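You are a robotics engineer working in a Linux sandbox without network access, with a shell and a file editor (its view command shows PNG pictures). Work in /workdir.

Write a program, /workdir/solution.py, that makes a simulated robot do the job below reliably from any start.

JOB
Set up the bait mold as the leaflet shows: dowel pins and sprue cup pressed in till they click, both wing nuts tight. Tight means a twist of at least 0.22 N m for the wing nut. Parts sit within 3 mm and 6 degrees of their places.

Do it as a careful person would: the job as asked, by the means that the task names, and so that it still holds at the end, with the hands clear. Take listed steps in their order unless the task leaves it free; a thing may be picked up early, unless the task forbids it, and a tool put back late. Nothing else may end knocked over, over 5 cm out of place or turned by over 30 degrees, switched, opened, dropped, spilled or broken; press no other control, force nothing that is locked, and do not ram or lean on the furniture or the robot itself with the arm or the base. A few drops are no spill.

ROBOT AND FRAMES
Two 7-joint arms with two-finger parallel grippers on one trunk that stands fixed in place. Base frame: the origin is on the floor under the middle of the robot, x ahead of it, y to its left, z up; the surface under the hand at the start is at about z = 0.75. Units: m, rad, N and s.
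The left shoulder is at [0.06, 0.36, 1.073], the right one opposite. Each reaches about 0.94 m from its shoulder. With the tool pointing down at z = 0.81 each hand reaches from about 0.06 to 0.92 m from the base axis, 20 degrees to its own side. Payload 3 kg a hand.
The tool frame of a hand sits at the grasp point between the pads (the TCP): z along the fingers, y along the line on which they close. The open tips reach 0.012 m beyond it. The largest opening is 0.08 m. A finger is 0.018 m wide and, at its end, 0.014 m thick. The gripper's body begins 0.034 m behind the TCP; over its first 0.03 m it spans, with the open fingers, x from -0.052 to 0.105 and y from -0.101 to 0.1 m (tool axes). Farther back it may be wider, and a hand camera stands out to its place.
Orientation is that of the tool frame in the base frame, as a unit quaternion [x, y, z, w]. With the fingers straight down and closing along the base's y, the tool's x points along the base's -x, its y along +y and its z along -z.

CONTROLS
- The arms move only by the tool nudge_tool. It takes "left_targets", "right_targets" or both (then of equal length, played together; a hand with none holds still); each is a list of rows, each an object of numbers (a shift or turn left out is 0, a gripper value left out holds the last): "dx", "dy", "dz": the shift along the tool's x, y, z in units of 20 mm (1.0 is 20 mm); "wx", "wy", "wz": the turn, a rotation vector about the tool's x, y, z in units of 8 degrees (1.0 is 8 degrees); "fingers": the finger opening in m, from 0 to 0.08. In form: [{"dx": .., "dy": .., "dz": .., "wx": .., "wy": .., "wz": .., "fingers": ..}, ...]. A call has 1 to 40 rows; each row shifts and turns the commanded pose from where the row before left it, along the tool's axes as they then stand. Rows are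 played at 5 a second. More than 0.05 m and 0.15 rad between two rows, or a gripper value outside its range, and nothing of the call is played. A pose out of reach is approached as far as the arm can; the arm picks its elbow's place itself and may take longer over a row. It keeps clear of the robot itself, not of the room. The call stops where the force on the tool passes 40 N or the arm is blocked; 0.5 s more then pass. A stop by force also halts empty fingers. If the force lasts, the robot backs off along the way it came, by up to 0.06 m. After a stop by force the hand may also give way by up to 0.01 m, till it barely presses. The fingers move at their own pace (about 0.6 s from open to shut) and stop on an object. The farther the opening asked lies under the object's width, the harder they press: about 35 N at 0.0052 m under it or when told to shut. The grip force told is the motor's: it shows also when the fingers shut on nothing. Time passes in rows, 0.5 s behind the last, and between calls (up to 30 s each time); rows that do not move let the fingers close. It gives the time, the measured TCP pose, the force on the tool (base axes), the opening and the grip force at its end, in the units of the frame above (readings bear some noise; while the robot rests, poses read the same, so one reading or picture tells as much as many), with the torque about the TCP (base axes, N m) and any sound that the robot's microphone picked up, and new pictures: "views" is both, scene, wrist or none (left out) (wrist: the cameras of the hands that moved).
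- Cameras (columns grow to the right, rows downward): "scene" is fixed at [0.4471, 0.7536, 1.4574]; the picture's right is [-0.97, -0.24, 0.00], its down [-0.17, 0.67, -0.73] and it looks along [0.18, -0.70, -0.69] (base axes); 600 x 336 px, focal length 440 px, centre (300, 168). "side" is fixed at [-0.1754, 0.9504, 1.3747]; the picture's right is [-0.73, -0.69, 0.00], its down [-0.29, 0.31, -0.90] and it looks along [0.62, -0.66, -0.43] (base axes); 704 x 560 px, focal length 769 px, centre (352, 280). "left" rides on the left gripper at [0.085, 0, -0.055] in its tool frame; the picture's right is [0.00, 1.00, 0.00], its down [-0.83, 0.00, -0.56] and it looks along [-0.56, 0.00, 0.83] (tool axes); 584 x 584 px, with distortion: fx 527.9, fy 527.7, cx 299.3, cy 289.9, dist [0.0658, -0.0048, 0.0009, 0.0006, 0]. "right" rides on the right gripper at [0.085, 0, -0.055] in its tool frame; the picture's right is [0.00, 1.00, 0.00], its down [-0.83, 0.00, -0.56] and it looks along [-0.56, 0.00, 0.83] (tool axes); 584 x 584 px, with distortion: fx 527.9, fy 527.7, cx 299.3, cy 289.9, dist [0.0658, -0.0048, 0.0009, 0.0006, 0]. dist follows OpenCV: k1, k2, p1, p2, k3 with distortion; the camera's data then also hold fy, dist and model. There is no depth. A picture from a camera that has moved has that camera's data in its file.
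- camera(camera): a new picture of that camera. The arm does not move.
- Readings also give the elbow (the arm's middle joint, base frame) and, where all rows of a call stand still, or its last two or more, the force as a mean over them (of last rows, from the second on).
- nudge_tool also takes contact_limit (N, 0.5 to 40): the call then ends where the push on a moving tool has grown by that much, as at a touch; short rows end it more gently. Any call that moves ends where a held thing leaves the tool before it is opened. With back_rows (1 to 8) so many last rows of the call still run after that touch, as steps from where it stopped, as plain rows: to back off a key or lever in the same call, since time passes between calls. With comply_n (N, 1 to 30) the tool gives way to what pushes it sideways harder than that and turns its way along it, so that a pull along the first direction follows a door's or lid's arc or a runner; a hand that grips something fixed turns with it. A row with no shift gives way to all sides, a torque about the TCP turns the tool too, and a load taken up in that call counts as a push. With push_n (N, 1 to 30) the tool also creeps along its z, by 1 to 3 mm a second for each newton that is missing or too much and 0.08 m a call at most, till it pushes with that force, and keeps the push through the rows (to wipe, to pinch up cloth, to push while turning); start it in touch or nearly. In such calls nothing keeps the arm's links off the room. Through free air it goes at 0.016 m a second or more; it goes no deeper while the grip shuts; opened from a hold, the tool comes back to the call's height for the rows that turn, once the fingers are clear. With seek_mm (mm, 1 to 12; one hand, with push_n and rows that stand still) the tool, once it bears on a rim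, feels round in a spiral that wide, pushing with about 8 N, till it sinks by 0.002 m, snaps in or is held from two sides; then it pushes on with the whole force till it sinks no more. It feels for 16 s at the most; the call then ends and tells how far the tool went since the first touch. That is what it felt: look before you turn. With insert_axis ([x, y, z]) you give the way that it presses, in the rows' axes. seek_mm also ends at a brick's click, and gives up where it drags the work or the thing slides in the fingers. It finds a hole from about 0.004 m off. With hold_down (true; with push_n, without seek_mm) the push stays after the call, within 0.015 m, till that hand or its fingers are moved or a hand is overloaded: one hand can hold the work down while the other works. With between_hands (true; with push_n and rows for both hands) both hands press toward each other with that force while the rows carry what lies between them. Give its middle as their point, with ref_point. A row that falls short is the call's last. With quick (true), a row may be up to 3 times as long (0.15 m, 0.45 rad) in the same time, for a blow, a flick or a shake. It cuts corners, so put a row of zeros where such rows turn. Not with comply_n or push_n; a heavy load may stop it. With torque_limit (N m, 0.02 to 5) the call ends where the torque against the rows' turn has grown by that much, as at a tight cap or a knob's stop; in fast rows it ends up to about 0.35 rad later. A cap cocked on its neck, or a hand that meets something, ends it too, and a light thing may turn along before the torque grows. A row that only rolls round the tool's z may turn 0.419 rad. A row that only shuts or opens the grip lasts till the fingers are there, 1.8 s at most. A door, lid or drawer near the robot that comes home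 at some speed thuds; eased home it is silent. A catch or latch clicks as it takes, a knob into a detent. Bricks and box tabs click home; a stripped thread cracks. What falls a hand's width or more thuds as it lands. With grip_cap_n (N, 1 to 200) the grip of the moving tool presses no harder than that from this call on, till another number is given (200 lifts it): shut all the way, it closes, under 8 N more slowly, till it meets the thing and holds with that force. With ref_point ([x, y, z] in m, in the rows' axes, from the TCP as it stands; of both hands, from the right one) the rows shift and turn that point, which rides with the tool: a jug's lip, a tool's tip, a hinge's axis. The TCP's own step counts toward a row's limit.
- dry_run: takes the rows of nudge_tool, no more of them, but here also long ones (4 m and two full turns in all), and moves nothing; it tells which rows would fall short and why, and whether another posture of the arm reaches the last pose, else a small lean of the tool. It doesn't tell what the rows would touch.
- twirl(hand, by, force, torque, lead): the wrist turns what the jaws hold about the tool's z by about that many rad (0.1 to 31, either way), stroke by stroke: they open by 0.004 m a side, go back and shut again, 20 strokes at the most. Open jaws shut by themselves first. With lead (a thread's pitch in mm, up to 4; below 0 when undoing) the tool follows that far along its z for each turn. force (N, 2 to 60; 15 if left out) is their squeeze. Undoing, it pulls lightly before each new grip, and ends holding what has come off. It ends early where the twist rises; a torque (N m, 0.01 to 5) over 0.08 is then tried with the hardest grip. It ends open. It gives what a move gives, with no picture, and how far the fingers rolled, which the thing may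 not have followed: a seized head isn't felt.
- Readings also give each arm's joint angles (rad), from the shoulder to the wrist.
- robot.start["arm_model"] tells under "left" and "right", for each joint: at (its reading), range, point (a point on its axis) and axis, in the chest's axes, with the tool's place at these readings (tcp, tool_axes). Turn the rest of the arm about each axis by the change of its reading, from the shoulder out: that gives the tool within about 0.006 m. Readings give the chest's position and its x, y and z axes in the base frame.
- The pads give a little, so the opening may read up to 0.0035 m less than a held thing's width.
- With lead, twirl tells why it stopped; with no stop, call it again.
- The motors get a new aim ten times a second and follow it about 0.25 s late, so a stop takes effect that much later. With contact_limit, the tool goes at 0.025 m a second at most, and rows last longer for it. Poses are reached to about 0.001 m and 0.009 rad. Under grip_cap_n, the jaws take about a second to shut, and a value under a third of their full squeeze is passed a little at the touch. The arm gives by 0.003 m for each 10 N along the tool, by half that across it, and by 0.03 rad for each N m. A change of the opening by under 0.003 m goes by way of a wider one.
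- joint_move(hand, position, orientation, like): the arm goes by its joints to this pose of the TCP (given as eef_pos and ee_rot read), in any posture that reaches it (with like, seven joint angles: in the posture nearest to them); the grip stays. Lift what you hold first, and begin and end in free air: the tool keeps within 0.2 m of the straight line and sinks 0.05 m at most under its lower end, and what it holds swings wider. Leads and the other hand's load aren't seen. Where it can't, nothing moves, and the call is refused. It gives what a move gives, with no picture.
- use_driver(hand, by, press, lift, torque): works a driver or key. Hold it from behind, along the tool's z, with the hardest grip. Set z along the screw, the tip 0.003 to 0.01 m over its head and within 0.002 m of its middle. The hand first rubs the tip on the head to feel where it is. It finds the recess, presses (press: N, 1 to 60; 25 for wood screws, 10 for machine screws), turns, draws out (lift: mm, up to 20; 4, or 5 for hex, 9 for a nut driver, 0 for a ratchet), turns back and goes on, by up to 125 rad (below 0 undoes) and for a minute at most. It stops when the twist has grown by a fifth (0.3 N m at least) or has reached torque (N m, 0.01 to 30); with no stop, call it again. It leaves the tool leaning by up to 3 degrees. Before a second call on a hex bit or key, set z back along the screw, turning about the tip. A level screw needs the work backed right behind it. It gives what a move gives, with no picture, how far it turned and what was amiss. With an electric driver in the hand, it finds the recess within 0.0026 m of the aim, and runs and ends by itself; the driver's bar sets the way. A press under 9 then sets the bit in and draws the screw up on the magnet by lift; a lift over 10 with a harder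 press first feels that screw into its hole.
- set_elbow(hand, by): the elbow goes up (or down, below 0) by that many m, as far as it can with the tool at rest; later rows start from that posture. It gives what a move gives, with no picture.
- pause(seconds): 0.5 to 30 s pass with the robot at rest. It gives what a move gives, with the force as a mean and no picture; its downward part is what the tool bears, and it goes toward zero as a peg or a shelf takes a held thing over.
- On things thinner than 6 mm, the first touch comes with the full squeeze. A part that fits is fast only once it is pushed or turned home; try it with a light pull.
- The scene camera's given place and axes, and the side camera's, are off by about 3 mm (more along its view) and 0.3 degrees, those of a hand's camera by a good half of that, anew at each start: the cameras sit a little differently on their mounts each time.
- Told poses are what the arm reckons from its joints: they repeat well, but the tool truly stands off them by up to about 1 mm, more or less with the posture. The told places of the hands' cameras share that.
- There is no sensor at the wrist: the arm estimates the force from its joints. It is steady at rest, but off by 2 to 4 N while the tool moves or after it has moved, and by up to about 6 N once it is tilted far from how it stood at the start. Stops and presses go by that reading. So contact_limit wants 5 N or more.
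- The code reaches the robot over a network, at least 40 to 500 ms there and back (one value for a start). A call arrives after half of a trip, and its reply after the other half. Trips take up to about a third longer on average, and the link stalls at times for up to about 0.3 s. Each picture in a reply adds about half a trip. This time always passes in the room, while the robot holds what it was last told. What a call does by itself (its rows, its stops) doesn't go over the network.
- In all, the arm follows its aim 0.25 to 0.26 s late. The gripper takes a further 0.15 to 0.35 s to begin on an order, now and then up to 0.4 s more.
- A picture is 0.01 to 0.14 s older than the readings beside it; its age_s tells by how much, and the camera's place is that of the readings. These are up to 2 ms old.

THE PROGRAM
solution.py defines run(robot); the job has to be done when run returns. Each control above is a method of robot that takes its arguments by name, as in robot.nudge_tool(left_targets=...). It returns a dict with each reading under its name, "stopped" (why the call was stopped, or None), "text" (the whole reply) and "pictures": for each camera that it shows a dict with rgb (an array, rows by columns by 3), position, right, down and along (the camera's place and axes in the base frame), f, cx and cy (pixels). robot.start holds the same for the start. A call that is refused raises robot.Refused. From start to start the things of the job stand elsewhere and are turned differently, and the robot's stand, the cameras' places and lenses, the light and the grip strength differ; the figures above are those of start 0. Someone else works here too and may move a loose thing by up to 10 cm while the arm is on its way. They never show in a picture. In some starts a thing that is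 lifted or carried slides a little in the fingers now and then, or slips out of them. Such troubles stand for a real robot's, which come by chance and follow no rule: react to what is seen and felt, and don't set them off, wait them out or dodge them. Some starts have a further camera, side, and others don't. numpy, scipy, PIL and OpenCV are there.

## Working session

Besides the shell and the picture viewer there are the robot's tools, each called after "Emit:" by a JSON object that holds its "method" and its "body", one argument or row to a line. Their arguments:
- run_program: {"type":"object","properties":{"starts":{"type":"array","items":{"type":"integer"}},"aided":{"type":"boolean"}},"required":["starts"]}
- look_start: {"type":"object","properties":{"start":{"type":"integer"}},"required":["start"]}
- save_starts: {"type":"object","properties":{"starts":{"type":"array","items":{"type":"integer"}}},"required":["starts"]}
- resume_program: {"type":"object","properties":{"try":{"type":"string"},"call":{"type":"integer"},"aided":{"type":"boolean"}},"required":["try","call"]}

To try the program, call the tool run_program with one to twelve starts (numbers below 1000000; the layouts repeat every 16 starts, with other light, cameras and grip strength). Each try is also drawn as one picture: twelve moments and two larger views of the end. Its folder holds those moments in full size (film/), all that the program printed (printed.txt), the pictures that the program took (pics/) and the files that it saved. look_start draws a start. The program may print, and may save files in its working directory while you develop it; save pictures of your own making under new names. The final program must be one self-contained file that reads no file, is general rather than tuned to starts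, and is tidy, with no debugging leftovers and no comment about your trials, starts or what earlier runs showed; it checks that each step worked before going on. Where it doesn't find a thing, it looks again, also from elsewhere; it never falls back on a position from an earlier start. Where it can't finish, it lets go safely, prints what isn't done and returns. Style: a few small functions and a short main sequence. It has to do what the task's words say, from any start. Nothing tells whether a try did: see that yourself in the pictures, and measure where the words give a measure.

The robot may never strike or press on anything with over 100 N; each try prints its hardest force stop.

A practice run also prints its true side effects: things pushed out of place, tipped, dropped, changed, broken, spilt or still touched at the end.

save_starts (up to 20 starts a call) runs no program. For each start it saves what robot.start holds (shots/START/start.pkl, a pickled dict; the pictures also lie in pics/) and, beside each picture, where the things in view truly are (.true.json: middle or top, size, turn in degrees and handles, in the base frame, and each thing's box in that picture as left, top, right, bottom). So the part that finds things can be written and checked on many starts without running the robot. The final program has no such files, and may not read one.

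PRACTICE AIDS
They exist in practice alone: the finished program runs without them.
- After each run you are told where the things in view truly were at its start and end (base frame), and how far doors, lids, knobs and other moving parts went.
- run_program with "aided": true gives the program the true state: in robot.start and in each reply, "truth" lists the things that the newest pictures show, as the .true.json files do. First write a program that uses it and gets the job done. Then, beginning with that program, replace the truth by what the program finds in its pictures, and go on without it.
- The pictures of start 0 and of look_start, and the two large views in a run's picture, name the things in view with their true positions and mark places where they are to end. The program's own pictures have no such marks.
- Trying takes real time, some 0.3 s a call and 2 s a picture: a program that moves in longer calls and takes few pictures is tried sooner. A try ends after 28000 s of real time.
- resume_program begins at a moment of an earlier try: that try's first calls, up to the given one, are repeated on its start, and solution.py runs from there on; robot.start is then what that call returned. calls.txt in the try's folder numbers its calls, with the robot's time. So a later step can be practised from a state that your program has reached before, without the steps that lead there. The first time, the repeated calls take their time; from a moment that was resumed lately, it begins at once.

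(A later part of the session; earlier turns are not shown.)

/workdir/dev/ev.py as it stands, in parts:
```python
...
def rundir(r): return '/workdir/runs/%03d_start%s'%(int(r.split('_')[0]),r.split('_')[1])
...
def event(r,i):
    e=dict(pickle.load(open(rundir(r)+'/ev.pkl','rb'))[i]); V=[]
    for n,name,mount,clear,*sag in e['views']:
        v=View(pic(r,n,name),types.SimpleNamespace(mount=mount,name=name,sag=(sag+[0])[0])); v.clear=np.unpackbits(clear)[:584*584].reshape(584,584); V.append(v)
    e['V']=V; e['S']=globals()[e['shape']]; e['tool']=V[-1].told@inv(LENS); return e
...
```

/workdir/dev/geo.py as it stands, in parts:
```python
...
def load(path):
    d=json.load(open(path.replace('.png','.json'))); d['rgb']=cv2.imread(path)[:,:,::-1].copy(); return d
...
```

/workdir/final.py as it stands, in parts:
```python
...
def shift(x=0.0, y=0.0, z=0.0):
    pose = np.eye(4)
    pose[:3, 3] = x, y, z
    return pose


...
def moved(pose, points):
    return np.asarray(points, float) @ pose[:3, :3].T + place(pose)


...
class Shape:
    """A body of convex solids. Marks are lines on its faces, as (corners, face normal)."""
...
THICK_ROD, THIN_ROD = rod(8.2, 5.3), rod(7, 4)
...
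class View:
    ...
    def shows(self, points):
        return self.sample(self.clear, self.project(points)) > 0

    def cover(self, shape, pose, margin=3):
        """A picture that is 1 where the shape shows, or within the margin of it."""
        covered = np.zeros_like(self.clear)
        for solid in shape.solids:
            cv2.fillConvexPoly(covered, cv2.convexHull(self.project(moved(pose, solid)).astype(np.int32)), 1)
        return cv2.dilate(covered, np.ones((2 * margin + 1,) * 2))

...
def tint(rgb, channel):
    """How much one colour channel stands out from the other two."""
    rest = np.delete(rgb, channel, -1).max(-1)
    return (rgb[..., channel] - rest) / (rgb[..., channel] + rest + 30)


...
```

```bash
cd /workdir; for s in 1 3 4 5 6 7; do echo == $s; grep -n " check " runs/018_start$s/log.txt | cut -c1-170; done
```

```text
== 1
59: 253.4 c96   check e23 m185/0.43 [ 639.7 -117.3  785.9] t0 y-0 d[ 0.3 -0.1  0.  -0.  -0.1 -0.3] vs re rod [-0.3 -0.4 -0. ] t0
74: 312.3 c120  check e31 m180/0.43 [ 638.9 -117.3  785.8] t0 y0 d[ 0.4 -0.4 -0.   0.  -0.   0.1] vs re rod [-1.1 -0.2 -0.2] t0
75: 312.3 c120  check e32 m98/0.32 [638.5 -83.2 785.9] t0 y2 d[ 0.1 -0.3  0.1  0.  -0.1  1.7] vs re rod [-0.5 -0.3 -0.1] t0
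82: 338.0 c125  check e37 m88/0.41 [ 639.5 -118.4  784.8] t0 y-0 d[-0.2 -0.9  0.   0.  -0.  -0.5] vs re rod [-0.5 -1.6 -1.2] t0
83: 338.0 c125  check e38 m87/0.43 [639.  -83.9 784.8] t0 y1 d[-0.6 -0.5 -0.  -0.   0.   1.3] vs re rod [-0.  -1.2 -1.2] t0
97: 384.4 c149  check e45 m173/0.41 [ 638.8 -116.3  785.5] t0 y-1 d[ 0.2  0.5  0.   0.   0.  -0.8] vs re rod [-0.2  0.3 -0.5] t0
98: 384.4 c149  check e46 m163/0.44 [638.5 -82.7 785.5] t0 y1 d[-0.   0.2 -0.  -0.  -0.2  0.8] vs re rod [-0.5 -0.3 -0.5] t0
99: 384.4 c149  check e47 m142/0.36 [ 638.2 -150.8  785.5] t0 y0 d[-0.4  0.1  0.1  0.  -0.2  0.1] vs re rod [-0.8  0.3 -0.4] t0
115: 434.6 c173  check e54 m124/0.36 [ 638.5 -116.5  785.5] t0 y1 d[ 0.1  0.5  0.1 -0.   0.1  0.9] vs re rod [-0.5  1.  -0.5] t0
116: 434.6 c173  check e55 m153/0.39 [638.4 -83.4 785.5] t0 y1 d[ 0.  -0.4  0.1  0.  -0.   0.7] vs re rod [-0.6  0.  -0.4] t0
117: 434.6 c173  check e56 m0/0.00 [ 638.5 -150.9  785.5] t0 y0 d[0. 0. 0. 0. 0. 0.] vs re rod [-0.5  0.1 -0.5] t0
118: 434.6 c173  check e57 m128/0.35 [638.6 -48.6 785.5] t0 y0 d[ 0.3  0.4  0.1  0.  -0.1  0.1] vs re rod [-0.4 -0.5 -0.4] t0
124: 456.0 c179  check e61 m121/0.44 [ 638.8 -116.8  785.2] t0 y-1 d[-0.5  0.4 -0.1  0.   0.1 -0.8] vs re rod [-0.2 -0.1 -0.9] t0
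125: 456.0 c179  check e62 m152/0.47 [638.5 -83.7 785.2] t0 y1 d[-0.7 -0.5 -0.  -0.   0.1  0.8] vs re rod [-0.5 -0.2 -0.8] t0
126: 456.0 c179  check e63 m178/0.50 [ 638.  -151.3  785.3] t0 y0 d[-1.3 -0.2  0.   0.  -0.   0.2] vs re rod [-1.  -0.2 -0.7] t0
127: 456.0 c179  check e64 m147/0.40 [638.9 -48.3 785.1] t0 y1 d[-0.4  0.8 -0.1 -0.   0.1  1. ] vs re rod [-0.1  0.2 -0.9] t0
135: 497.4 c203  check e66 m2352/0.74 [ 687.9 -100.2  784.9] t0 y-0 d[-0.1 -0.1 -0.4 -0.2 -0.3 -0.1] vs ld top [-0.2 -0.2 -1.4] t0
== 3
72: 321.0 c135  check e27 m184/0.48 [589.7 -16.6 786.3] t0 y0 d[-0.2 -0.2 -0.  -0.   0.   0.3] vs re rod [0.7 0.6 0.3] t0
86: 361.2 c157  check e34 m164/0.42 [589.9 -16.8 786.4] t0 y0 d[-0.2 -0.2 -0.  -0.   0.   0.3] vs re rod [0.9 0.4 0.4] t0
87: 361.2 c157  check e35 m188/0.48 [590.5  17.6 786.4] t0 y-0 d[ 0.5  0.2  0.  -0.  -0.  -0.2] vs re rod [1.5 0.5 0.4] t0
101: 404.6 c183  check e42 m73/0.30 [590.1 -15.7 786.1] t0 y1 d[-0.1  0.9  0.  -0.  -0.   0.7] vs re rod [1.1 1.7 0.1] t0
== 4
60: 303.9 c106  check e23 m77/0.29 [ 638.9 -117.7  785.9] t0 y0 d[-0.5 -0.4  0.   0.   0.   0.1] vs re rod [-0.1 -0.6 -0.1] t0
78: 383.5 c131  check e31 m53/0.27 [ 639.3 -117.5  785.5] t0 y-1 d[-0.  -0.3  0.   0.  -0.  -1.4] vs re rod [ 0.3 -1.2 -0.5] t30
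96: 454.4 c151  check e41 m39/0.25 [ 640.1 -117.6  785.9] t0 y-0 d[ 0.4 -0.3 -0.1  0.  -0.  -0. ] vs re rod [ 0.1 -0.6 -0.1] t30
110: 523.2 c162  check e50 m65/0.37 [ 639.5 -117.9  785.6] t0 y-1 d[-0.2 -0.9 -0.   0.  -0.  -0.7] vs re rod [-0.5 -1.3 -0.3] t30
132: 629.5 c193  check e57 m96/0.35 [ 640.8 -117.7  786. ] t0 y1 d[ 0.5 -0.5 -0.1  0.  -0.1  0.6] vs re rod [ 1.8 -0.4  0. ] t30
133: 629.5 c193  check e58 m85/0.29 [640.6 -83.7 786. ] t0 y0 d[ 0.3 -0.4 -0.   0.  -0.1  0.1] vs re rod [ 1.6 -0.6  0.1] t0
140: 657.4 c198  check e63 m85/0.41 [ 639.6 -118.   785.6] t0 y-0 d[-0.2 -1.   0.   0.  -0.  -0.3] vs re rod [ 0.6 -1.2 -0.4] t30
141: 657.4 c198  check e64 m93/0.40 [639.2 -84.  785.5] t0 y-1 d[-0.5 -1.  -0.   0.  -0.  -0.6] vs re rod [ 0.2 -1.3 -0.4] t0
155: 710.8 c221  check e71 m94/0.34 [ 640.5 -116.4  785.9] t0 y1 d[ 0.2  1.1 -0.   0.  -0.1  0.5] vs re rod [ 1.5  0.9 -0. ] t30
156: 710.8 c221  check e72 m152/0.41 [640.5 -83.7 786. ] t0 y-1 d[ 0.2 -0.2  0.  -0.  -0.  -1. ] vs re rod [ 1.5 -1.1  0. ] t0
157: 710.8 c221  check e73 m106/0.33 [ 640.1 -151.5  786. ] t0 y0 d[-0.3  0.   0.1  0.  -0.3  0. ] vs re rod [ 1.1 -0.4  0.2] t0
== 5
65: 324.6 c109  check e23 m160/0.41 [490.5  84.3 786. ] t0 y-0 d[ 0.5 -0.  -0.  -0.  -0.1 -0.3] vs re rod [1.5 1.1 0.1] t0
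95: 492.7 c147  check e31 m207/0.50 [490.2  84.4 786. ] t0 y-1 d[ 0.5  0.2 -0.  -0.  -0.2 -0.6] vs re rod [1.2 1.2 0.1] t0
96: 492.7 c147  check e32 m136/0.39 [490.1 118.  786. ] t0 y1 d[ 0.5 -0.3  0.  -0.  -0.1  0.5] vs re rod [1.1 1.3 0. ] t0
112: 541.0 c171  check e39 m87/0.31 [490.1  85.  785.7] t0 y1 d[ 0.4  0.7  0.   0.  -0.2  0.7] vs re rod [ 1.1  2.3 -0.2] t0
149: 689.0 c195  check e52 m87/0.41 [489.8 118.6 785.3] t0 y1 d[-0.3  0.3  0.  -0.  -0.1  1.2] vs re rod [ 0.8  2.2 -0.7] t0
150: 689.0 c195  check e53 m77/0.39 [489.3  50.  785.3] t0 y0 d[-0.9 -0.3  0.   0.  -0.   0.2] vs re rod [ 0.3  1.1 -0.7] t0
151: 689.0 c195  check e54 m42/0.34 [489.8  85.4 785.3] t0 y1 d[-0.3  1.1  0.   0.  -0.   0.5] vs re rod [ 0.8  2.6 -0.7] t0
154: 691.4 c196  check e56 m69/0.40 [489.7 118.6 785.1] t0 y1 d[-0.1  0.2  0.   0.  -0.   1.2] vs re rod [ 0.7  2.2 -0.9] t0
155: 691.4 c196  check e57 m78/0.41 [489.2  50.  785.1] t0 y0 d[-0.7 -0.3  0.   0.  -0.1  0.1] vs re rod [ 0.2  1.2 -0.9] t0
156: 691.4 c196  check e58 m45/0.33 [489.6  85.5 785. ] t0 y0 d[-0.2  1.1 -0.  -0.  -0.   0.4] vs re rod [ 0.6  2.7 -0.9] t0
170: 733.9 c219  check e65 m179/0.43 [490.4 117.6 786.1] t0 y1 d[ 0.6 -0.6 -0.1  0.  -0.1  0.9] vs re rod [1.4 1.1 0.1] t0
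171: 733.9 c219  check e66 m0/0.00 [489.8  50.2 786.1] t0 y-0 d[0. 0. 0. 0. 0. 0.] vs re rod [0.8 1.2 0.1] t0
172: 733.9 c219  check e67 m120/0.42 [490.4  84.9 786.1] t0 y1 d[ 0.6  0.7  0.   0.  -0.1  0.7] vs re rod [1.4 2.3 0.2] t0
173: 733.9 c219  check e68 m135/0.38 [490.1 152.5 786.2] t0 y-1 d[ 0.3  0.3  0.1 -0.  -0.3 -0.6] vs re rod [1.1 1.2 0.4] t0
179: 750.0 c224  check e72 m118/0.36 [490.  117.5 785.8] t0 y-1 d[ 0.1 -0.7  0.  -0.  -0.  -0.6] vs re rod [ 1.   0.2 -0.2] t0
180: 750.0 c224  check e73 m124/0.47 [489.5  49.3 785.9] t0 y0 d[-0.4 -0.8  0.1  0.  -0.   0.4] vs re rod [ 0.5  0.5 -0.1] t0
181: 750.0 c224  check e74 m120/0.44 [490.1  84.7 785.9] t0 y0 d[ 0.3  0.5  0.1 -0.  -0.1  0.2] vs re rod [ 1.1  1.7 -0.1] t0
182: 750.0 c224  check e75 m201/0.46 [489.6 152.4 785.9] t0 y-1 d[-0.2  0.3  0.1  0.  -0.1 -0.7] vs re rod [ 0.6  1.  -0.1] t0
190: 788.1 c242  check e78 m2197/0.73 [538.5 100.8 785.7] t0 y0 d[-0.1 -0.3 -0.1 -0.2 -0.4  0. ] vs ld top [ 0.4  0.9 -0.6] t0
== 6
61: 294.3 c113  check e23 m274/0.56 [541.   82.9 786.3] t0 y-1 d[ 0.   0.4  0.1  0.  -0.1 -0.5] vs re rod [ 2.  -0.5  0.3] t0
75: 338.1 c134  check e30 m264/0.55 [541.3  82.2 785.9] t0 y1 d[ 0.3 -0.6 -0.   0.  -0.   0.8] vs re rod [ 2.3 -0.4 -0.1] t1
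76: 338.1 c134  check e31 m257/0.55 [541.6 117.  785.9] t0 y-0 d[ 0.6  0.2 -0.   0.  -0.  -0.3] vs re rod [ 1.6 -0.2 -0.1] t0
90: 385.1 c158  check e38 m77/0.33 [541.4  83.7 785.8] t0 y0 d[ 0.6  1.1  0.1  0.  -0.   0.4] vs re rod [ 2.4  0.8 -0.2] t0
132: 470.4 c173  check e54 m130/0.57 [541.5 117.  785.3] t0 y-1 d[ 0.3  0.2 -0.  -0.   0.  -0.4] vs re rod [ 1.5 -0.2 -0.7] t0
133: 470.4 c173  check e55 m115/0.41 [541.   48.9 785.4] t0 y-2 d[ 0.   0.   0.  -0.  -0.1 -1.6] vs re rod [ 2.  -1.  -0.6] t0
134: 470.4 c173  check e56 m95/0.51 [541.2  83.1 785.3] t0 y-1 d[ 0.1  0.2 -0.   0.  -0.  -0.5] vs re rod [ 2.2 -0.2 -0.7] t0
137: 472.7 c174  check e58 m82/0.55 [541.1 117.1 785.5] t0 y-0 d[-0.1  0.1 -0.  -0.  -0.  -0.3] vs re rod [ 1.1 -0.1 -0.5] t0
138: 472.7 c174  check e59 m117/0.50 [541.1  48.8 785.5] t0 y-0 d[-0.  -0.1 -0.   0.  -0.  -0.3] vs re rod [ 2.1 -0.4 -0.5] t0
139: 472.7 c174  check e60 m98/0.51 [541.2  83.3 785.4] t0 y-1 d[ 0.   0.3 -0.  -0.  -0.  -0.6] vs re rod [ 2.2 -0.1 -0.5] t0
155: 526.2 c204  check e67 m230/0.49 [541.3 116.1 785.8] t0 y1 d[ 0.4 -0.7 -0.1 -0.   0.   1. ] vs re rod [ 2.3 -0.5 -0.2] t0
156: 526.2 c204  check e68 m0/0.00 [540.6  48.8 785.9] t0 y-0 d[0. 0. 0. 0. 0. 0.] vs re rod [ 1.6 -0.3 -0.1] t0
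157: 526.2 c204  check e69 m161/0.44 [541.4  83.4 786. ] t0 y1 d[0.6 0.5 0.1 0.  0.  0.7] vs re rod [ 1.4  0.6 -0.1] t0
158: 526.2 c204  check e70 m172/0.40 [541.2 151.2 786. ] t0 y-0 d[ 0.2  0.4  0.1  0.  -0.2  0.1] vs re rod [2.2 0.1 0.1] t0
164: 541.8 c209  check e74 m134/0.40 [541.5 116.  785.5] t0 y-0 d[ 0.3 -0.7  0.1  0.  -0.1 -0.1] vs re rod [ 2.5 -1.1 -0.4] t0
165: 541.8 c209  check e75 m161/0.56 [541.1  48.7 785.6] t0 y-0 d[ 0.  -0.   0.1  0.  -0.1  0. ] vs re rod [ 2.1 -0.4 -0.4] t0
166: 541.8 c209  check e76 m157/0.51 [541.6  83.3 785.6] t0 y0 d[ 0.4  0.6  0.1 -0.  -0.1  0.2] vs re rod [ 1.6  0.4 -0.4] t0
167: 541.8 c209  check e77 m181/0.41 [541.4 151.1 785.7] t0 y-0 d[ 0.1  0.4  0.2  0.  -0.2 -0.2] vs re rod [ 2.4 -0.1 -0.2] t0
175: 575.4 c223  check e80 m2133/0.72 [590.  100.  785.2] t0 y-0 d[ 0.1  0.4 -0.3 -0.  -0.3  0. ] vs ld top [ 1.9  0.  -1.1] t0
== 7
60: 265.0 c107  check e22 m263/0.58 [637.8 -67.9 785.5] t0 y0 d[ 0.5  0.  -0.   0.  -0.  -0.3] vs re rod [-1.2 -0.9 -0.5] t0
74: 306.4 c129  check e29 m256/0.52 [637.7 -68.6 785.5] t0 y1 d[ 0.5 -0.4 -0.   0.   0.1  0.5] vs re rod [-1.3 -1.1 -0.6] t0
75: 306.4 c129  check e30 m288/0.58 [637.5 -34.2 785.5] t0 y1 d[ 0.6 -0.   0.  -0.   0.   0.1] vs re rod [-0.5 -0.9 -0.5] t0
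91: 351.6 c150  check e37 m230/0.49 [637.5 -68.4 785.2] t0 y1 d[ 0.3 -0.3 -0.   0.   0.1  0.6] vs re rod [-1.5 -0.8 -0.8] t0
92: 351.6 c150  check e38 m186/0.47 [637.2 -33.9 785.2] t0 y1 d[ 0.4  0.2 -0.   0.  -0.   0.5] vs re rod [-0.8 -0.3 -0.8] t0
93: 351.6 c150  check e39 m183/0.41 [ 637.9 -101.4  785.3] t0 y-0 d[ 0.3  0.7  0.1  0.  -0.2 -0.8] vs re rod [-1.1 -0.5 -0.6] t0
109: 400.6 c178  check e46 m144/0.42 [637.5 -68.4 785.5] t0 y0 d[ 0.3 -0.6 -0.   0.  -0.1 -0.3] vs re rod [-1.5 -1.3 -0.5] t0
110: 400.6 c178  check e47 m240/0.49 [637.4 -34.7 785.4] t0 y1 d[ 0.4 -0.9 -0.1 -0.   0.1  1. ] vs re rod [-0.7 -1.  -0.6] t0
111: 400.6 c178  check e48 m0/0.00 [ 637.5 -101.8  785.5] t0 y0 d[ 0.  0.  0.  0.  0. -0.] vs re rod [-1.5 -0.6 -0.5] t0
112: 400.6 c178  check e49 m191/0.42 [636.7  -0.3 785.5] t0 y1 d[-0.1 -0.5  0.   0.  -0.2  0.2] vs re rod [-1.3 -0.1 -0.4] t0
118: 422.8 c184  check e53 m141/0.48 [639.  -68.3 785.2] t0 y1 d[-0.3 -0.7 -0.  -0.   0.1  0.8] vs re rod [ 0.  -0.7 -0.9] t0
119: 422.8 c184  check e54 m123/0.44 [638.7 -34.3 785.2] t0 y1 d[-0.4 -0.7 -0.  -0.   0.1  1. ] vs re rod [ 0.7 -0.6 -0.9] t0
120: 422.8 c184  check e55 m160/0.46 [ 639.2 -101.3  785.2] t0 y-0 d[-0.4  0.3  0.   0.   0.1 -0.6] vs re rod [ 0.2 -0.4 -0.8] t0
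121: 422.8 c184  check e56 m154/0.47 [637.9   0.1 785.2] t0 y1 d[-0.9 -0.3  0.  -0.   0.   0.1] vs re rod [-0.1  0.4 -0.8] t0
149: 546.4 c233  check e62 m113/0.36 [638.9 -68.1 785.2] t0 y-0 d[ 0.4 -0.6  0.1 -0.   0.1 -0.7] vs re rod [ 0.9 -1.3 -0.8] t0
150: 546.4 c233  check e63 m109/0.36 [638.6 -34.3 785.2] t0 y1 d[ 0.3 -0.8  0.   0.  -0.1  0.9] vs re rod [ 0.6 -0.6 -0.7] t0
151: 546.4 c233  check e64 m216/0.64 [ 639.  -100.6  785.2] t0 y-0 d[ 0.3  0.9  0.1  0.  -0.1 -0.9] vs re rod [ 1.   0.1 -0.7] t0
152: 546.4 c233  check e65 m145/0.54 [637.7  -0.1 785.2] t0 y1 d[-0.3 -0.6  0.   0.  -0.1  0.7] vs re rod [ 0.7  0.4 -0.8] t0
162: 603.5 c257  check e68 m2010/0.69 [687.1 -50.9 784.9] t0 y0 d[ 0.  -0.7 -0.3 -0.  -0.2 -0.1] vs ld top [ 0.   0.1 -1.5] t0
```

```bash
cd /workdir && cat dev/ev.py; python3 dev/ev.py 18_4 23 31 41 58 73 50
```

```text
import pickle,glob,sys,time,types,json,os
exec(open('/workdir/final.py').read())
np.set_printoptions(suppress=True,linewidth=200,precision=2)
src=open('/workdir/dev/off.py').read(); exec(src[src.index('def crop'):src.index('def ready')])
os.path.exists('/workdir/v/a.png') and os.remove('/workdir/v/a.png')
def rundir(r): return '/workdir/runs/%03d_start%s'%(int(r.split('_')[0]),r.split('_')[1])
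def pic(r,n,name):
    f=sorted(x for x in glob.glob(rundir(r)+'/pics/*.png') if not os.path.basename(x).startswith('000'))[n-1]
    p=json.load(open(f[:-4]+'.json')); p['rgb']=cv2.imread(f)[:,:,::-1]; return p
def event(r,i):
    e=dict(pickle.load(open(rundir(r)+'/ev.pkl','rb'))[i]); V=[]
    for n,name,mount,clear,*sag in e['views']:
        v=View(pic(r,n,name),types.SimpleNamespace(mount=mount,name=name,sag=(sag+[0])[0])); v.clear=np.unpackbits(clear)[:584*584].reshape(584,584); V.append(v)
    e['V']=V; e['S']=globals()[e['shape']]; e['tool']=V[-1].told@inv(LENS); return e
def shown(e,v=None,size=400,pose=None,half=None,g=.6):
    pose=e['pose'] if pose is None else pose; S=e['S']; c=moved(pose,(S.corners.min(0)+S.corners.max(0))/2)
    return crop(v or e['V'][-1],c,half or np.ptp(S.corners,axis=0).max()*.75,size,[(S,pose)],g)
if __name__=='__main__' and len(sys.argv)>2 and sys.argv[0].endswith('ev.py'):
    ims=[]
    for a in sys.argv[1:]:
        if '_' in a: r=a; continue
        e=event(r,int(a.rstrip('aw')))
        for v in (e['V'] if 'a' in a else e['V'][-1:]):
            if 'w' in a:
                im=(255*(v.rgb/255)**.6*(.5+.5*v.clear[...,None])).astype(np.uint8)
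                for u in v.outline(e['S'],e['pose'],2000)[1]: cv2.circle(im,tuple(np.clip(np.round(u),-9,999).astype(int)),1,(255,0,255),-1)
                im=cv2.resize(im,(400,400),interpolation=cv2.INTER_AREA)
            else: im=shown(e,v)
            cv2.putText(im,r+' e'+a,(3,14),0,.5,(255,255,0)); ims.append(im)
    sheet(ims,min(4,len(ims)))
```

View /workdir/v/a.png

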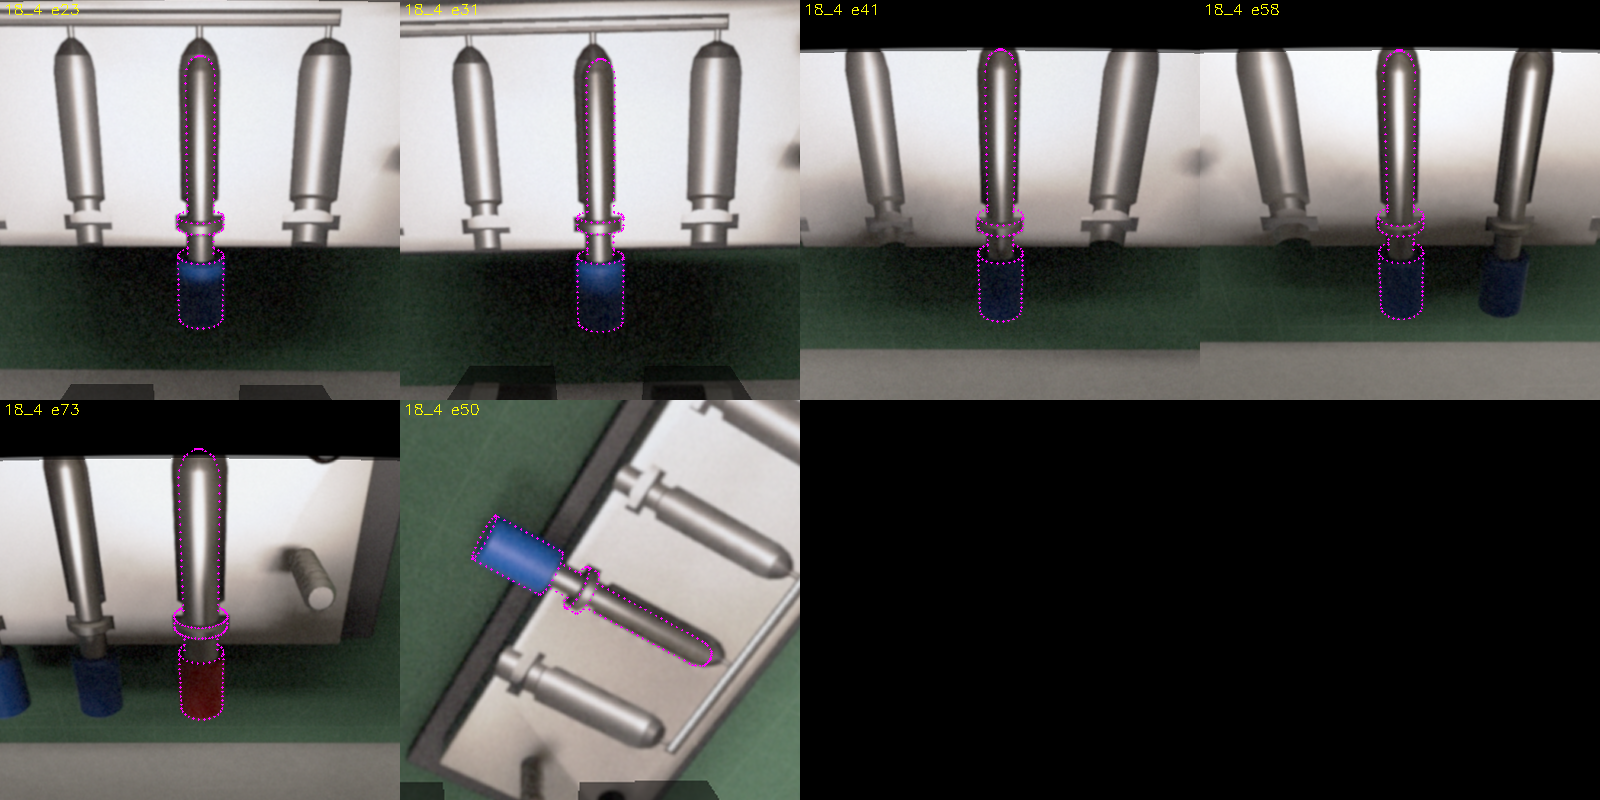

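```bash
cd /workdir && cat > /tmp/t.py <<'EOF'
import sys
exec(open('/workdir/dev/ev.py').read().split("if __name__")[0])
H=Shape([THIN_ROD.solids[0]])
for r in ['18_1','18_3','18_4','18_5','18_6','18_7','17_2','17_8','17_12','16_0','16_11']:
    E=pickle.load(open(rundir(r)+'/ev.pkl','rb')); out=[]
    for i,e in enumerate(E):
        if e['tag']=='check' and 'ROD' in e['shape']:
            e=event(r,i); v=e['V'][0]; c=0 if 'THICK' in e['shape'] else 2
            t=tint(v.rgb,c)
            def frac(p):
                m=v.cover(H,p,0)>0; s=m&(v.clear>0)
                return (t[s]>0.08).mean() if s.any() else 0
            if v.shows(moved(e['start'],H.corners)).mean()<.8: continue
            out.append('%.0f/%.0f/%.0f/%.0f'%tuple(100*frac(shift(*d)@e['start']) for d in ((0,0,0),(0,0,6),(0,4,0),(4,0,0))))
    print(r,' '.join(out))
EOF
python3 /tmp/t.py; grep -n -A14 "===== left wing nut" runs/018_start1/log.txt | cut -c1-200 | head -50
```

```text
18_1 81/76/57/68 78/74/55/67 81/76/57/67 91/85/67/79 96/85/73/82 73/70/58/62 79/64/59/65 79/78/58/64 81/65/61/66 74/74/52/62 83/80/63/69
18_3 73/70/52/60 73/65/53/60 76/71/55/63 77/74/62/65
18_4 73/70/50/62 78/74/55/66 64/61/43/53 92/88/68/83 57/56/38/50 67/65/47/56 88/85/66/78 93/88/67/82 67/65/57/57 75/60/56/61 75/74/54/61
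18_5 73/70/52/62 68/62/48/58 69/66/49/59 71/66/56/60 94/82/78/81 99/92/78/83 90/90/83/77 94/84/78/81 99/93/79/84 89/93/84/77 66/65/46/57 75/66/56/65 78/75/57/64 85/81/60/73 87/77/66/73 92/71/69/78 92/83/69/77
18_6 74/70/56/61 72/68/51/60 74/70/57/63 73/70/61/62 88/85/64/73 93/85/73/79 87/79/68/73 89/87/65/74 94/87/73/80 88/81/69/74 70/67/50/61 77/60/60/64 90/83/71/81 85/79/60/73 97/73/77/83 91/70/71/77 95/84/72/83
18_7 76/72/54/65 73/69/51/62 76/73/54/65 72/62/50/61 77/61/58/65 78/75/61/64 74/68/53/62 71/71/50/60 76/73/53/63 88/68/69/75 90/65/71/75 90/64/72/74
17_2 81/77/57/68 74/69/53/62 75/72/53/64 72/68/58/61 76/60/56/63 78/76/60/64 78/61/60/64 72/69/51/60 79/76/57/65 92/70/72/78 87/80/62/74 94/71/75/79 93/85/66/78
17_8 78/74/54/66 74/70/53/63 75/71/52/62 76/64/54/63 79/62/58/66 76/73/53/63 75/69/54/64 75/70/53/63 77/74/53/63 90/73/69/76 90/73/73/75 90/79/66/74 91/70/75/75
17_12 78/74/55/64 74/72/52/62 75/71/53/63 75/65/53/62 79/61/58/65 77/77/61/63 75/69/55/63 74/73/53/63 78/76/59/63 86/75/64/73 86/78/61/75 92/67/75/76 91/81/69/76
16_0 81/77/58/70 73/69/52/64 75/71/58/63 75/71/61/66 77/67/63/65 80/75/57/69 78/61/61/66 72/70/51/62 79/76/60/67 93/72/72/80 85/81/61/73 90/72/69/79 93/83/69/80
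16_11 77/73/54/63 76/70/54/63 76/72/54/63 76/71/60/64 80/63/58/65 79/77/58/66 80/64/62/65 72/72/50/61 80/76/60/67 74/70/56/62 70/65/48/59 74/64/54/62 72/65/55/61
168: 679.5 c291  ===== left wing nut
169- 683.4 c292  second_thoughts wing nut 1v e76 m144/0.45 [576.8 -49.2 760.3] t115 y-73 d[  1.1  -2.7  -0.   -0.6   1.1 -12.9] vs ng nut [ 1.7 -0.1 -1.1] t98 
170- 687.9 c293  second_thoughts wing nut 2v e77 m337/0.54 [576.  -49.3 757.7] t100 y-72 d[ 0.2  2.3  0.1  0.2 -1.5  5.7] vs ng nut [-0.  -0.1 -1.1] t98 
171- 694.2 c294  second_thoughts wing nut 3v e78 m477/0.51 [576.  -49.4 757.6] t100 y-73 d[ 0.3  2.2  0.1  0.  -1.7  5.6] vs ng nut [ 0.1 -0.2 -1.1] t98 
172- 694.2 c294  choose wing nut -> None 
173- 694.2 c294  choose wing nut -> None 
174- 694.2 c294  choose wing nut -> None 
175- 694.2 c294  choose wing nut -> None 
176- 694.2 c295     dry right right hand would fall short: row 6, 7 (row 6: joint 2, 7 at its end (1 is at the shoulder); short by 0.003 m and 0.192 rad; another posture of the arm reaches t
177- 726.7 c298  choose wing nut -> left gap 38 open 56 pick lean 50 head -164; put lean 31 head -96 goal [765.8  84.1 762.3] t20 y-15 
178- 726.7 c298  in_the_way sprue cup [578.7 -83.1 749.2] t0 y-2 
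179- 731.7 c299  second_thoughts sprue cup 1v e79 m169/0.87 [578.8 -83.1 749.5] t1 y2 d[ 0.1 -0.   0.1  0.  -0.6  2. ] vs ue cup [-0.4 -0.1 -0.5] t0 
180- 736.1 c300  second_thoughts sprue cup 2v e80 m291/0.80 [578.8 -83.4 749.3] t1 y2 d[ 0.1 -0.3 -0.1 -0.7 -0.4  2.3] vs ue cup [-0.3 -0.2 -0.7] t0 
181- 736.1 c302  choose sprue cup -> right gap 22 open 40 pick lean 1 head 122; put lean 0 head 45 goal [ 779.8 -213.9  759.4] t0 y-75 
182- 741.3 c303  refine e81 m-41/0.05 [580.4 -79.2 749.3] t1 y2 d[ 1.6  4.2  0.  -0.   0.   0.1] vs ng nut [ 14.3 -27.    6.3] t98
--
186: 751.1 c305  ===== left wing nut
187- 765.6 c308  search 
188-        sprue cup m224/0.53 [ 549.1 -146.8  758.2] t85 y-31 (7s)
189- 776.3 c309  second_thoughts wing nut 1v e84 m149/0.45 [575.9 -49.3 757.6] t99 y-73 d[-0.2  2.6  0.  -0.  -0.6  5.5] vs ng nut [-0.1 -0.1 -1. ] t98 
190- 780.7 c310  second_thoughts wing nut 2v e85 m384/0.56 [575.8 -49.2 757.6] t99 y-72 d[-0.2  2.7  0.1  0.4 -1.2  5.8] vs ng nut [-0.2  0.  -1.1] t98 
191- 780.7 c310  choose wing nut -> None 
192- 780.7 c310  choose wing nut -> None 
193- 786.4 c313  choose wing nut -> left gap 38 open 47 pick lean 29 head 16; put lean 43 head -157 goal [765.8  84.1 763.3] t28 y105 
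194- 792.2 c314  refine e86 m171/0.46 [575.2 -49.4 757.7] t99 y-73 d[-0.6 -0.3  0.  -0.   0.2 -0.4] vs ng nut [-0.8 -0.2 -1. ] t98
195- 800.8 c322      l {'contact_limit': 6} z771.3 F [-0.7, -1.3, 1.3] Tz 0.13 gap 0.0476  
196- 803.6 c323      l {'contact_limit': 6} z765.3 F [-2.1, -0.7, 0.8] Tz 0.05 gap 0.0476  stopped in row 10 (left hand): the force on the tool changed by as muc
197- 807.7 c326  pick_up gap 37.8 
198- 818.1 c328      l {'contact_limit': 5} z778.6 F [-0.6, -1.3, 1.2] Tz 0.2 gap 0.0378  stopped in row 16 (left hand): the force on the tool changed by as muc
199- 827.4 c331  second_thoughts wing nut 1v e87 m226/0.59 [763.2  83.1 759.6] t0 y103 d[ 0.7  1.2  0.2 -0.2 -0.1 -1.6] vs ng nut [-0.8 -0.9 -0.9] t0 
200- 831.9 c332  second_thoughts wing nut 2v e88 m384/0.54 [763.2  83.1 759.6] t1 y103 d[ 0.7 -1.2  0.2 -0.7 -0.1 -2.1] vs ng nut [-0.8 -0.7 -0.9] t0 
```

```bash
cd /workdir && sed -n '118,162p' runs/018_start7/log.txt | grep -v "check e" | cut -c1-220; echo; grep -n -A100 "===== left wing nut" runs/018_start5/log.txt | grep -v torque_limit | cut -c1-200 | head -90
```

```text
 426.5 c185  refine e57 m298/0.53 [830.  -51.4 767.1] t1 y-0 d[ 3.4 -0.6 -0.  -0.1 -0.5  3.9] vs ld top [ 1.8 -1.4 -1.3] t0
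 430.9 c188      r {'contact_limit': 6} z799.8 F [-1.1, -1.1, 1.6] Tz 0.45 gap 0.0675  
 432.3 c189      r {'contact_limit': 6} z796.3 F [-0.3, -0.4, 3.3] Tz 0.24 gap 0.0675  
 435.4 c191  pick_up gap 51.8 
 438.4 c192  measure_load e58 m95/0.47 [700.5 -50.7 831.7] t18 y-1 d[ 2.8  0.4  0.1 -1.3  2.5 -2.2] vs ld top [9.2 0.9 2.5] t1 held [-14.2   0.3  28.8] steady m1/0.56 slid m95/0.47 
 444.8 c199  line_up level 814.8 off [-0.3  0.4 -0.7  0.4 -0.1  0.1] 
 446.4 c200      r {'contact_limit': 7} z844.3 F [1.9, -1.4, -1.0] Tz 0.2 gap 0.0518  stopped in row 5 (right hand): the force on the tool changed by as muc
 463.6 c201      r {'push_n': 9, 'seek_mm': 3, 'insert_axis': [-0.04, -0.013, 0.999]} z843.6 F [0.5, -0.8, 4.9] Tz 0.12 gap 0.0518  
 465.0 c202      r {'contact_limit': 7} z843.4 F [0.9, -1.3, -0.4] Tz 0.11 gap 0.0518  stopped in row 4 (right hand): the force on the tool changed by as muc
 468.0 c204  measure_load no fit m-0/0.34 held [-14.2   0.3  28.8] steady m-15/0.31 slid m-0/0.34 
 469.9 c206  line_up level 814.8 off [ 0.1  0.1 -0.8  0.1  0.2  0. ] 
 471.4 c207      r {'contact_limit': 7} z844.4 F [1.7, -0.6, -1.9] Tz 0.38 gap 0.0518  stopped in row 5 (right hand): the force on the tool changed by as muc
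 488.4 c208      r {'push_n': 9, 'seek_mm': 3, 'insert_axis': [-0.042, -0.019, 0.999]} z844.2 F [3.5, -1.1, 2.3] Tz 0.16 gap 0.0518  
 489.8 c209      r {'contact_limit': 7} z844.4 F [2.9, -0.5, -2.1] Tz 0.23 gap 0.0518  stopped in row 4 (right hand): the force on the tool changed by as muc
 492.8 c211  measure_load no fit m-0/0.35 held [-14.2   0.3  28.8] steady m-6/0.30 slid m-0/0.35 
 498.6 c218  line_up level 814.9 off [-0.2  0.6 -0.5  0.2  0.   0.1] 
 500.0 c219      r {'contact_limit': 7} z845.2 F [1.1, -2.5, -3.9] Tz 0.29 gap 0.0518  stopped in row 4 (right hand): the force on the tool changed by as muc
 517.0 c220      r {'push_n': 9, 'seek_mm': 3, 'insert_axis': [-0.044, -0.029, 0.999]} z843.7 F [3.5, 2.3, 3.9] Tz 0.22 gap 0.0518  
 518.5 c221      r {'contact_limit': 7} z844.1 F [1.2, -0.2, -1.0] Tz 0.21 gap 0.0518  stopped in row 5 (right hand): the force on the tool changed by as muc
 519.5 c222  TROUBLE the mold top does not go in
 531.7 c225      r {'contact_limit': 5} z810.4 F [0.6, 0.3, -3.4] Tz 0.18 gap 0.0518  
 533.1 c226      r {'contact_limit': 5} z810.1 F [-0.3, -1.1, -3.3] Tz 0.21 gap 0.0518  stopped in row 5 (right hand): the force on the tool changed by as muc
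 535.9 c228  ===== mold top
 538.6 c229  second_thoughts mold top 1v e59 m905/0.77 [801.2 -52.8 766.8] t0 y1 d[-6.   0.1  7.8  0.3 -0.4 -5. ] vs ld top [ 0.1 -0.9 -1.6] t0 
 543.0 c230  second_thoughts mold top 2v e60 m1667/0.75 [801.2 -52.6 767. ] t0 y1 d[ 0.1  0.4 -0.2 -0.1 -0.4  6.9] vs ld top [ 0.1 -0.6 -1.3] t0 
 543.0 c232  choose mold top -> right gap 14 open 32 pick lean 10 head 91; put lean 10 head 90 goal [687.9 -50.3 785.2] t0 y0 
 546.4 c233  measure_mold e61 m793/0.84 [687.1 -50.2 785.2] t0 y0 d[-0.9  0.1 -0.  -0.1 -0.1 -0.1] vs t mold [-2.9 -0.2  2.7] t0 
 549.5 c234  refine e66 m808/0.75 [801.  -52.2 767. ] t1 y1 d[-0.3  0.4  0.   0.  -0.2 -4. ] vs ld top [-0.2 -0.2 -1.3] t0
 558.1 c242      r {'contact_limit': 6} z799.2 F [0.1, 0.6, 0.5] Tz 0.43 gap 0.0319  
 559.5 c243      r {'contact_limit': 6} z796.0 F [0.7, 0.5, 0.8] Tz 0.39 gap 0.0319  
 562.2 c245  pick_up gap 13.8 
 564.9 c246  measure_load e67 m331/0.65 [687.7 -50.6 827.6] t1 y1 d[ 0.6  0.1  0.4 -0.3  0.7  0. ] vs ld top [-0.1  0.4 -0.7] t0 held [ 3.4 -8.6 28.2] steady m331/0.65 slid m376/0.65 
 568.3 c250  line_up level 813.7 off [ 0.1  0.1 -0.1 -0.1  0.   0.2] 
 572.2 c251      r {'contact_limit': 7} z824.3 F [0.4, 0.9, -2.3] Tz 0.35 gap 0.0138  stopped in row 17 (right hand): the force on the tool changed by as mu
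 590.5 c252      r {'push_n': 9, 'seek_mm': 3, 'insert_axis': [0.177, 0.017, 0.984]} z813.8 F [-1.4, 11.7, 1.7] Tz 0.49 gap 0.0138  
 591.4 c253      r {'contact_limit': 7} z813.8 F [-3.9, 10.7, 6.3] Tz 0.13 gap 0.0138  

224: 973.8 c322  ===== left wing nut
225- 983.1 c324  second_thoughts wing nut 1v e88 m110/0.42 [ 540.6 -226.   757.8] t98 y1 d[ 0.6  0.3  0.   0.2  0.  -0.4] vs ng nut [ 0.5 -0.4 -0.7] t98 
226- 987.8 c325  second_thoughts wing nut 2v e89 m290/0.47 [ 540.4 -225.9  757.9] t98 y0 d[ 0.4  0.4  0.1  0.3  0.8 -1.3] vs ng nut [ 0.2 -0.3 -0.6] t98 
227- 987.8 c325  choose wing nut -> None 
228- 987.8 c325  choose wing nut -> None 
229- 987.8 c327  choose wing nut -> right gap 38 open 56 pick lean 28 head 88; put lean 48 head -37 goal [631.9 -13.5 762.8] t23 y-135 
230- 993.0 c328  refine e90 m172/0.42 [ 540.1 -226.2  757.9] t98 y0 d[-0.3 -0.3  0.  -0.  -0.1 -0.1] vs ng nut [-0.1 -0.6 -0.6] t98
231-1002.5 c336      r {'contact_limit': 6} z772.2 F [0.2, -1.2, -0.1] Tz 0.2 gap 0.0561  
232-1005.5 c337      r {'contact_limit': 6} z765.4 F [-0.4, -0.8, 1.2] Tz 0.15 gap 0.0561  stopped in row 10 (right hand): the force on the tool changed by as mu
233-1008.7 c339      r {} z765.6 F [0.0, -0.8, -0.6] Tz 0.13 gap 0.0  stopped in row 1 (right hand): the held thing left the tool; the commanded pose is now the measured one
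234-1011.5 c341  TROUBLE the fingers did not close on the wing nut
235:1011.5 c341  ===== left wing nut
236-1026.3 c344  search  (5s)
237-1026.3 c344  search  (6s)
238-1064.6 c352  search 
239-        sprue cup m164/0.61 [ 587.1 -131.5  759.6] t0 y-0 (18s)
240-1064.6 c352  search  (18s)
241-1121.4 c360  search 
242-        sprue cup m188/0.66 [ 586.8 -131.5  759.6] t0 y0 (17s)
243-1121.4 c360  search  (18s)
244-1180.7 c368  search 
245-        sprue cup m233/0.67 [ 586.6 -131.8  759.6] t0 y0 (16s)
246-1180.7 c368  search  (17s)
247-1180.7 c368  TROUBLE no wing nut is to be found
248:1180.7 c368  ===== left wing nut
249-1237.0 c376  search 
250-        sprue cup m169/0.60 [ 587.  -131.6  759.6] t0 y-0 (19s)
251-1237.0 c376  search  (19s)
252-1295.2 c384  search 
253-        sprue cup m196/0.66 [ 586.8 -131.4  759.5] t0 y0
254-        wing nut m12/0.27 [ 559.7 -212.   757.8] t98 y-2 (19s)
255-1322.5 c386  second_thoughts wing nut 1v e91 m-5/0.19 [ 564.8 -219.8  757.8] t98 y-28 d[ 0.1 -0.3 -0.   0.1 -0.2 -6.9] vs ng nut [ 0.1 -7.  -2.7] t137 
256-1327.1 c387  second_thoughts wing nut 2v e92 m237/0.50 [ 559.4 -215.7  768.1] t138 y1 d[ 0.1  0.8  1.1 -2.2 -0.2  2.1] vs ng nut [-0.4 -0.7  1.3] t137 
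257-1333.5 c388  second_thoughts wing nut 3v e93 m324/0.46 [ 559.5 -215.6  767.9] t138 y1 d[ 0.7 -0.2 -1.7 -1.6 11.8  2.6] vs ng nut [-0.3 -0.6  1.1] t137 
258-1333.5 c388  choose wing nut -> None 
259-1333.5 c388  choose wing nut -> None 
260-1333.5 c388  choose wing nut -> None 
261-1333.5 c390  choose wing nut -> right gap 38 open 56 pick lean 13 head 91; put lean 27 head -150 goal [629.9 214.5 767.9] t98 y120 
262-1366.0 c391  refine e94 m175/0.62 [ 559.6 -216.8  767.9] t138 y1 d[ 0.1 -1.2  0.  -0.  -0.  -0.2] vs ng nut [-0.3 -1.8  1.1] t137
263-1369.9 c393      r {'contact_limit': 6} z770.4 F [-0.9, -0.9, 0.4] Tz 0.12 gap 0.0559  
264-1372.6 c394      r {'contact_limit': 6} z764.3 F [0.0, -0.8, 1.5] Tz 0.06 gap 0.0559  stopped in row 10 (right hand): the force on the tool changed by as mu
265-1376.4 c397  pick_up gap 38.1 
266-1385.6 c399      r {'contact_limit': 5} z779.0 F [-0.1, 0.0, 0.5] Tz 0.14 gap 0.0381  stopped in row 16 (right hand): the force on the tool changed by as mu
267-1400.2 c403  second_thoughts wing nut 1v e95 m168/0.52 [632.3 214.5 767.9] t98 y119 d[ 1.2 -0.4  0.   0.  -0.   0.8] vs ng nut [ 0.2  1.8 -0.6] t98 
268-1404.8 c404  second_thoughts wing nut 2v e96 m308/0.51 [632.3 214.4 767.9] t98 y119 d[ 1.3 -0.5  0.1  0.1  0.3  1. ] vs ng nut [ 0.2  1.7 -0.6] t98 
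269-1404.8 c404  choose wing nut -> None 
270-1404.8 c404  choose wing nut -> None 
271-1404.8 c406  choose wing nut -> left gap 38 open 47 pick lean 33 head -149; put lean 50 head 51 goal [617.9 242.5 761.8] t15 y-30 
272-1410.9 c407  refine e97 m309/0.51 [632.1 214.2 767.9] t98 y121 d[-0.2 -0.2  0.  -0.   0.  -2.8] vs ng nut [-0.1  1.7 -0.6] t98
273-1420.5 c415      l {'contact_limit': 6} z781.7 F [-1.1, -2.3, -1.2] Tz 0.22 gap 0.0473  
274-1423.3 c416      l {'contact_limit': 6} z775.3 F [-2.3, -2.1, -0.3] Tz 0.27 gap 0.0473  stopped in row 10 (left hand): the force on the tool changed by as muc
275-1427.3 c419      l {} z785.3 F [-0.4, -2.6, 2.0] Tz 0.21 gap 0.0  stopped in row 3 (left hand): the held thing left the tool; the commanded pose is now the measured one
276-1427.3 c419  TROUBLE the wing nut slipped out of the fingers
277:1429.6 c421  ===== left wing nut
278-1445.8 c424  search 
279-        wing nut m358/0.56 [626.8 206.9 767.9] t98 y126 (17s)
280-1466.1 c425  second_thoughts wing nut 1v e98 m160/0.50 [626.6 207.2 767.9] t98 y126 d[ -0.3   2.8   0.    0.   -0.  -12.2] vs ng nut [ 0.8  1.5 -0.6] t98 
281-1470.7 c426  second_thoughts wing nut 2v e99 m307/0.51 [626.7 207.1 767.8] t98 y126 d[2.4 0.3 0.  0.1 0.3 8. ] vs ng nut [ 0.9  1.5 -0.7] t98 
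282-1470.7 c426  choose wing nut -> None 
283-1470.7 c426  choose wing nut -> None 
284-1470.7 c428  choose wing nut -> left gap 38 open 56 pick lean 28 head -142; put lean 50 head -159 goal [477.9 248.5 762.5] t20 y120 
285-1476.7 c429  refine e100 m296/0.51 [626.4 207.  767.8] t98 y128 d[-0.3 -0.1  0.  -0.1  0.   5.2] vs ng nut [ 0.5  1.5 -0.7] t98
286-1486.2 c437      l {'contact_limit': 6} z782.0 F [-1.4, -1.6, -0.3] Tz 0.26 gap 0.0561  
287-1489.1 c438      l {'contact_limit': 6} z775.1 F [-3.1, -1.5, 0.7] Tz 0.33 gap 0.0561  stopped in row 10 (left hand): the force on the tool changed by as muc
288-1493.4 c441  pick_up gap 37.6 
289-1501.4 c443      l {'contact_limit': 5} z777.2 F [-1.3, -1.0, 0.9] Tz 0.44 gap 0.0376  stopped in row 14 (left hand): the force on the tool changed by as muc
290-1511.1 c446  second_thoughts wing nut 1v e101 m190/0.53 [477.3 250.1 759.8] t1 y120 d[-0.2  0.1  0.2 -0.1 -0.8 -0.3] vs ng nut [ 0.2  1.1 -0.7] t0 
291-1515.8 c447  second_thoughts wing nut 2v e102 m374/0.52 [477.3 250.1 759.9] t1 y119 d[-0.1  0.1  0.3 -0.6 -0.8 -0.5] vs ng nut [ 0.2  1.2 -0.6] t0 
292-1515.8 c449  choose wing nut -> left gap 14 open 32 pick lean 1 head -61; put lean 0 head -60 goal [530.3 180.3 807.7] t0 y120 
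293-1520.1 c450  refine e103 m185/0.49 [477.2 250.4 759.9] t1 y119 d[-0.1  0.3  0.  -0.1  0.1  3.9] vs ng nut [ 0.1  1.5 -0.6] t0
294-1529.9 c458      l {'contact_limit': 6} z779.4 F [-3.0, -2.3, 0.0] Tz -0.03 gap 0.0328  
295-1532.8 c459      l {'contact_limit': 6} z772.7 F [-2.8, -2.3, -0.3] Tz 0.04 gap 0.0328  stopped in row 10 (left hand): the force on the tool changed by as muc
296-1536.7 c462  pick_up gap 15.2 
297-1539.7 c463  measure_mold e104 m486/0.63 [538.8 100.4 786.2] t0 y-0 d[ 0.1  0.1  0.1 -0.2  0.1 -0.3] vs ld top [ 0.8  1.5 -0.1] t0 
298-1539.7 c463  measure_load e105 m94/0.58 [530.4 180.1 828.1] t0 y120 d[ 0.3 -0.2 -0.4  0.5  0.4  0.1] vs ng nut [ 0.5  1.1 -0.4] t1 held [-1.   0.2 12.9] steady m94/0.58 slid m95/0.60 
299-1546.7 c470  line_up level 820.9 off [ 0.4  0.2 -0.4 -0.1  0.1 -0.2] 
300-1548.8 c471      l {'contact_limit': 7} z823.4 F [-3.4, -0.2, 1.0] Tz 0.11 gap 0.015  stopped in row 7 (left hand): the force on the tool changed by as much
301-1555.4 c472      l {'push_n': 9, 'seek_mm': 3, 'insert_axis': [0.011, -0.004, 1.0]} z821.1 F [-1.7, -1.4, 1.5] Tz 0.17 gap 0.015  stopped in row 10 (left hand): it sank and bears again, or is held
302-1556.5 c473      l {'contact_limit': 7} z821.1 F [-2.2, -1.8, 3.7] Tz 0.18 gap 0.015  
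303-1561.8 c476  measure_mold e106 m604/0.69 [538.7 100.3 785.9] t0 y-0 d[-0.1 -0.1 -0.3 -0.2  0.1 -0. ] vs ld top [ 0.8  1.4 -0.4] t0 
304-1561.8 c476  nut_on_stud e107 m201/0.60 [530.7 180.9 807.7] t0 y121 d[-0.1  0.6 -0.2 -0.1  0.   0.8] vs ng nut [0.7 0.9 0.2] t0 in mold [-8.1 80.6 21.8] t0 y121 
305-1568.7 c480      l {'contact_limit': 6} z822.4 F [-1.2, -0.6, 0.3] Tz 0.27 gap 0.0499  
319-1703.6 c531      l step z816.3 F [0.9, -1.0, 0.4] Tz 0.36 gap 0.0136  
320-1705.2 c532      l step z816.3 F [-1.6, -1.4, -0.9] Tz 0.52 gap 0.0139  
321-1706.7 c533      l step z816.3 F [-1.2, -0.7, 0.3] Tz 0.65 gap 0.0139  
322-1712.8 c536  measure_mold e108 m545/0.64 [538.4 100.  786.2] t0 y-0 d[-0.3 -0.3  0.2 -0.1  0.   0. ] vs ld top [ 0.4  1.1 -0.2] t0 
323-1712.8 c536  nut_on_stud e109 m233/0.52 [530.4 180.7 800.6] t0 y85 d[-0.1  0.7  0.4 -0.1  0.  -5.1] vs ng nut [0.4 0.7 0.1] t0 in mold [-8.1 80.7 14.4] t0 y85 
324-1712.8 c536  ===== sprue cup
325-1721.8 c538  second_thoughts sprue cup 1v e110 m197/0.68 [ 586.7 -131.5  759.8] t0 y-1 d[-0.1 -0.1  0.2  0.  -0.  -1.3] vs ue cup [-0.3 -0.5 -0.2] t0 
326-1726.3 c539  second_thoughts sprue cup 2v e111 m401/0.69 [ 586.9 -131.6  759.6] t1 y-1 d[ 0.1 -0.2  0.  -0.5  0.1 -1.2] vs ue cup [-0.1 -0.5 -0.4] t0 
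```

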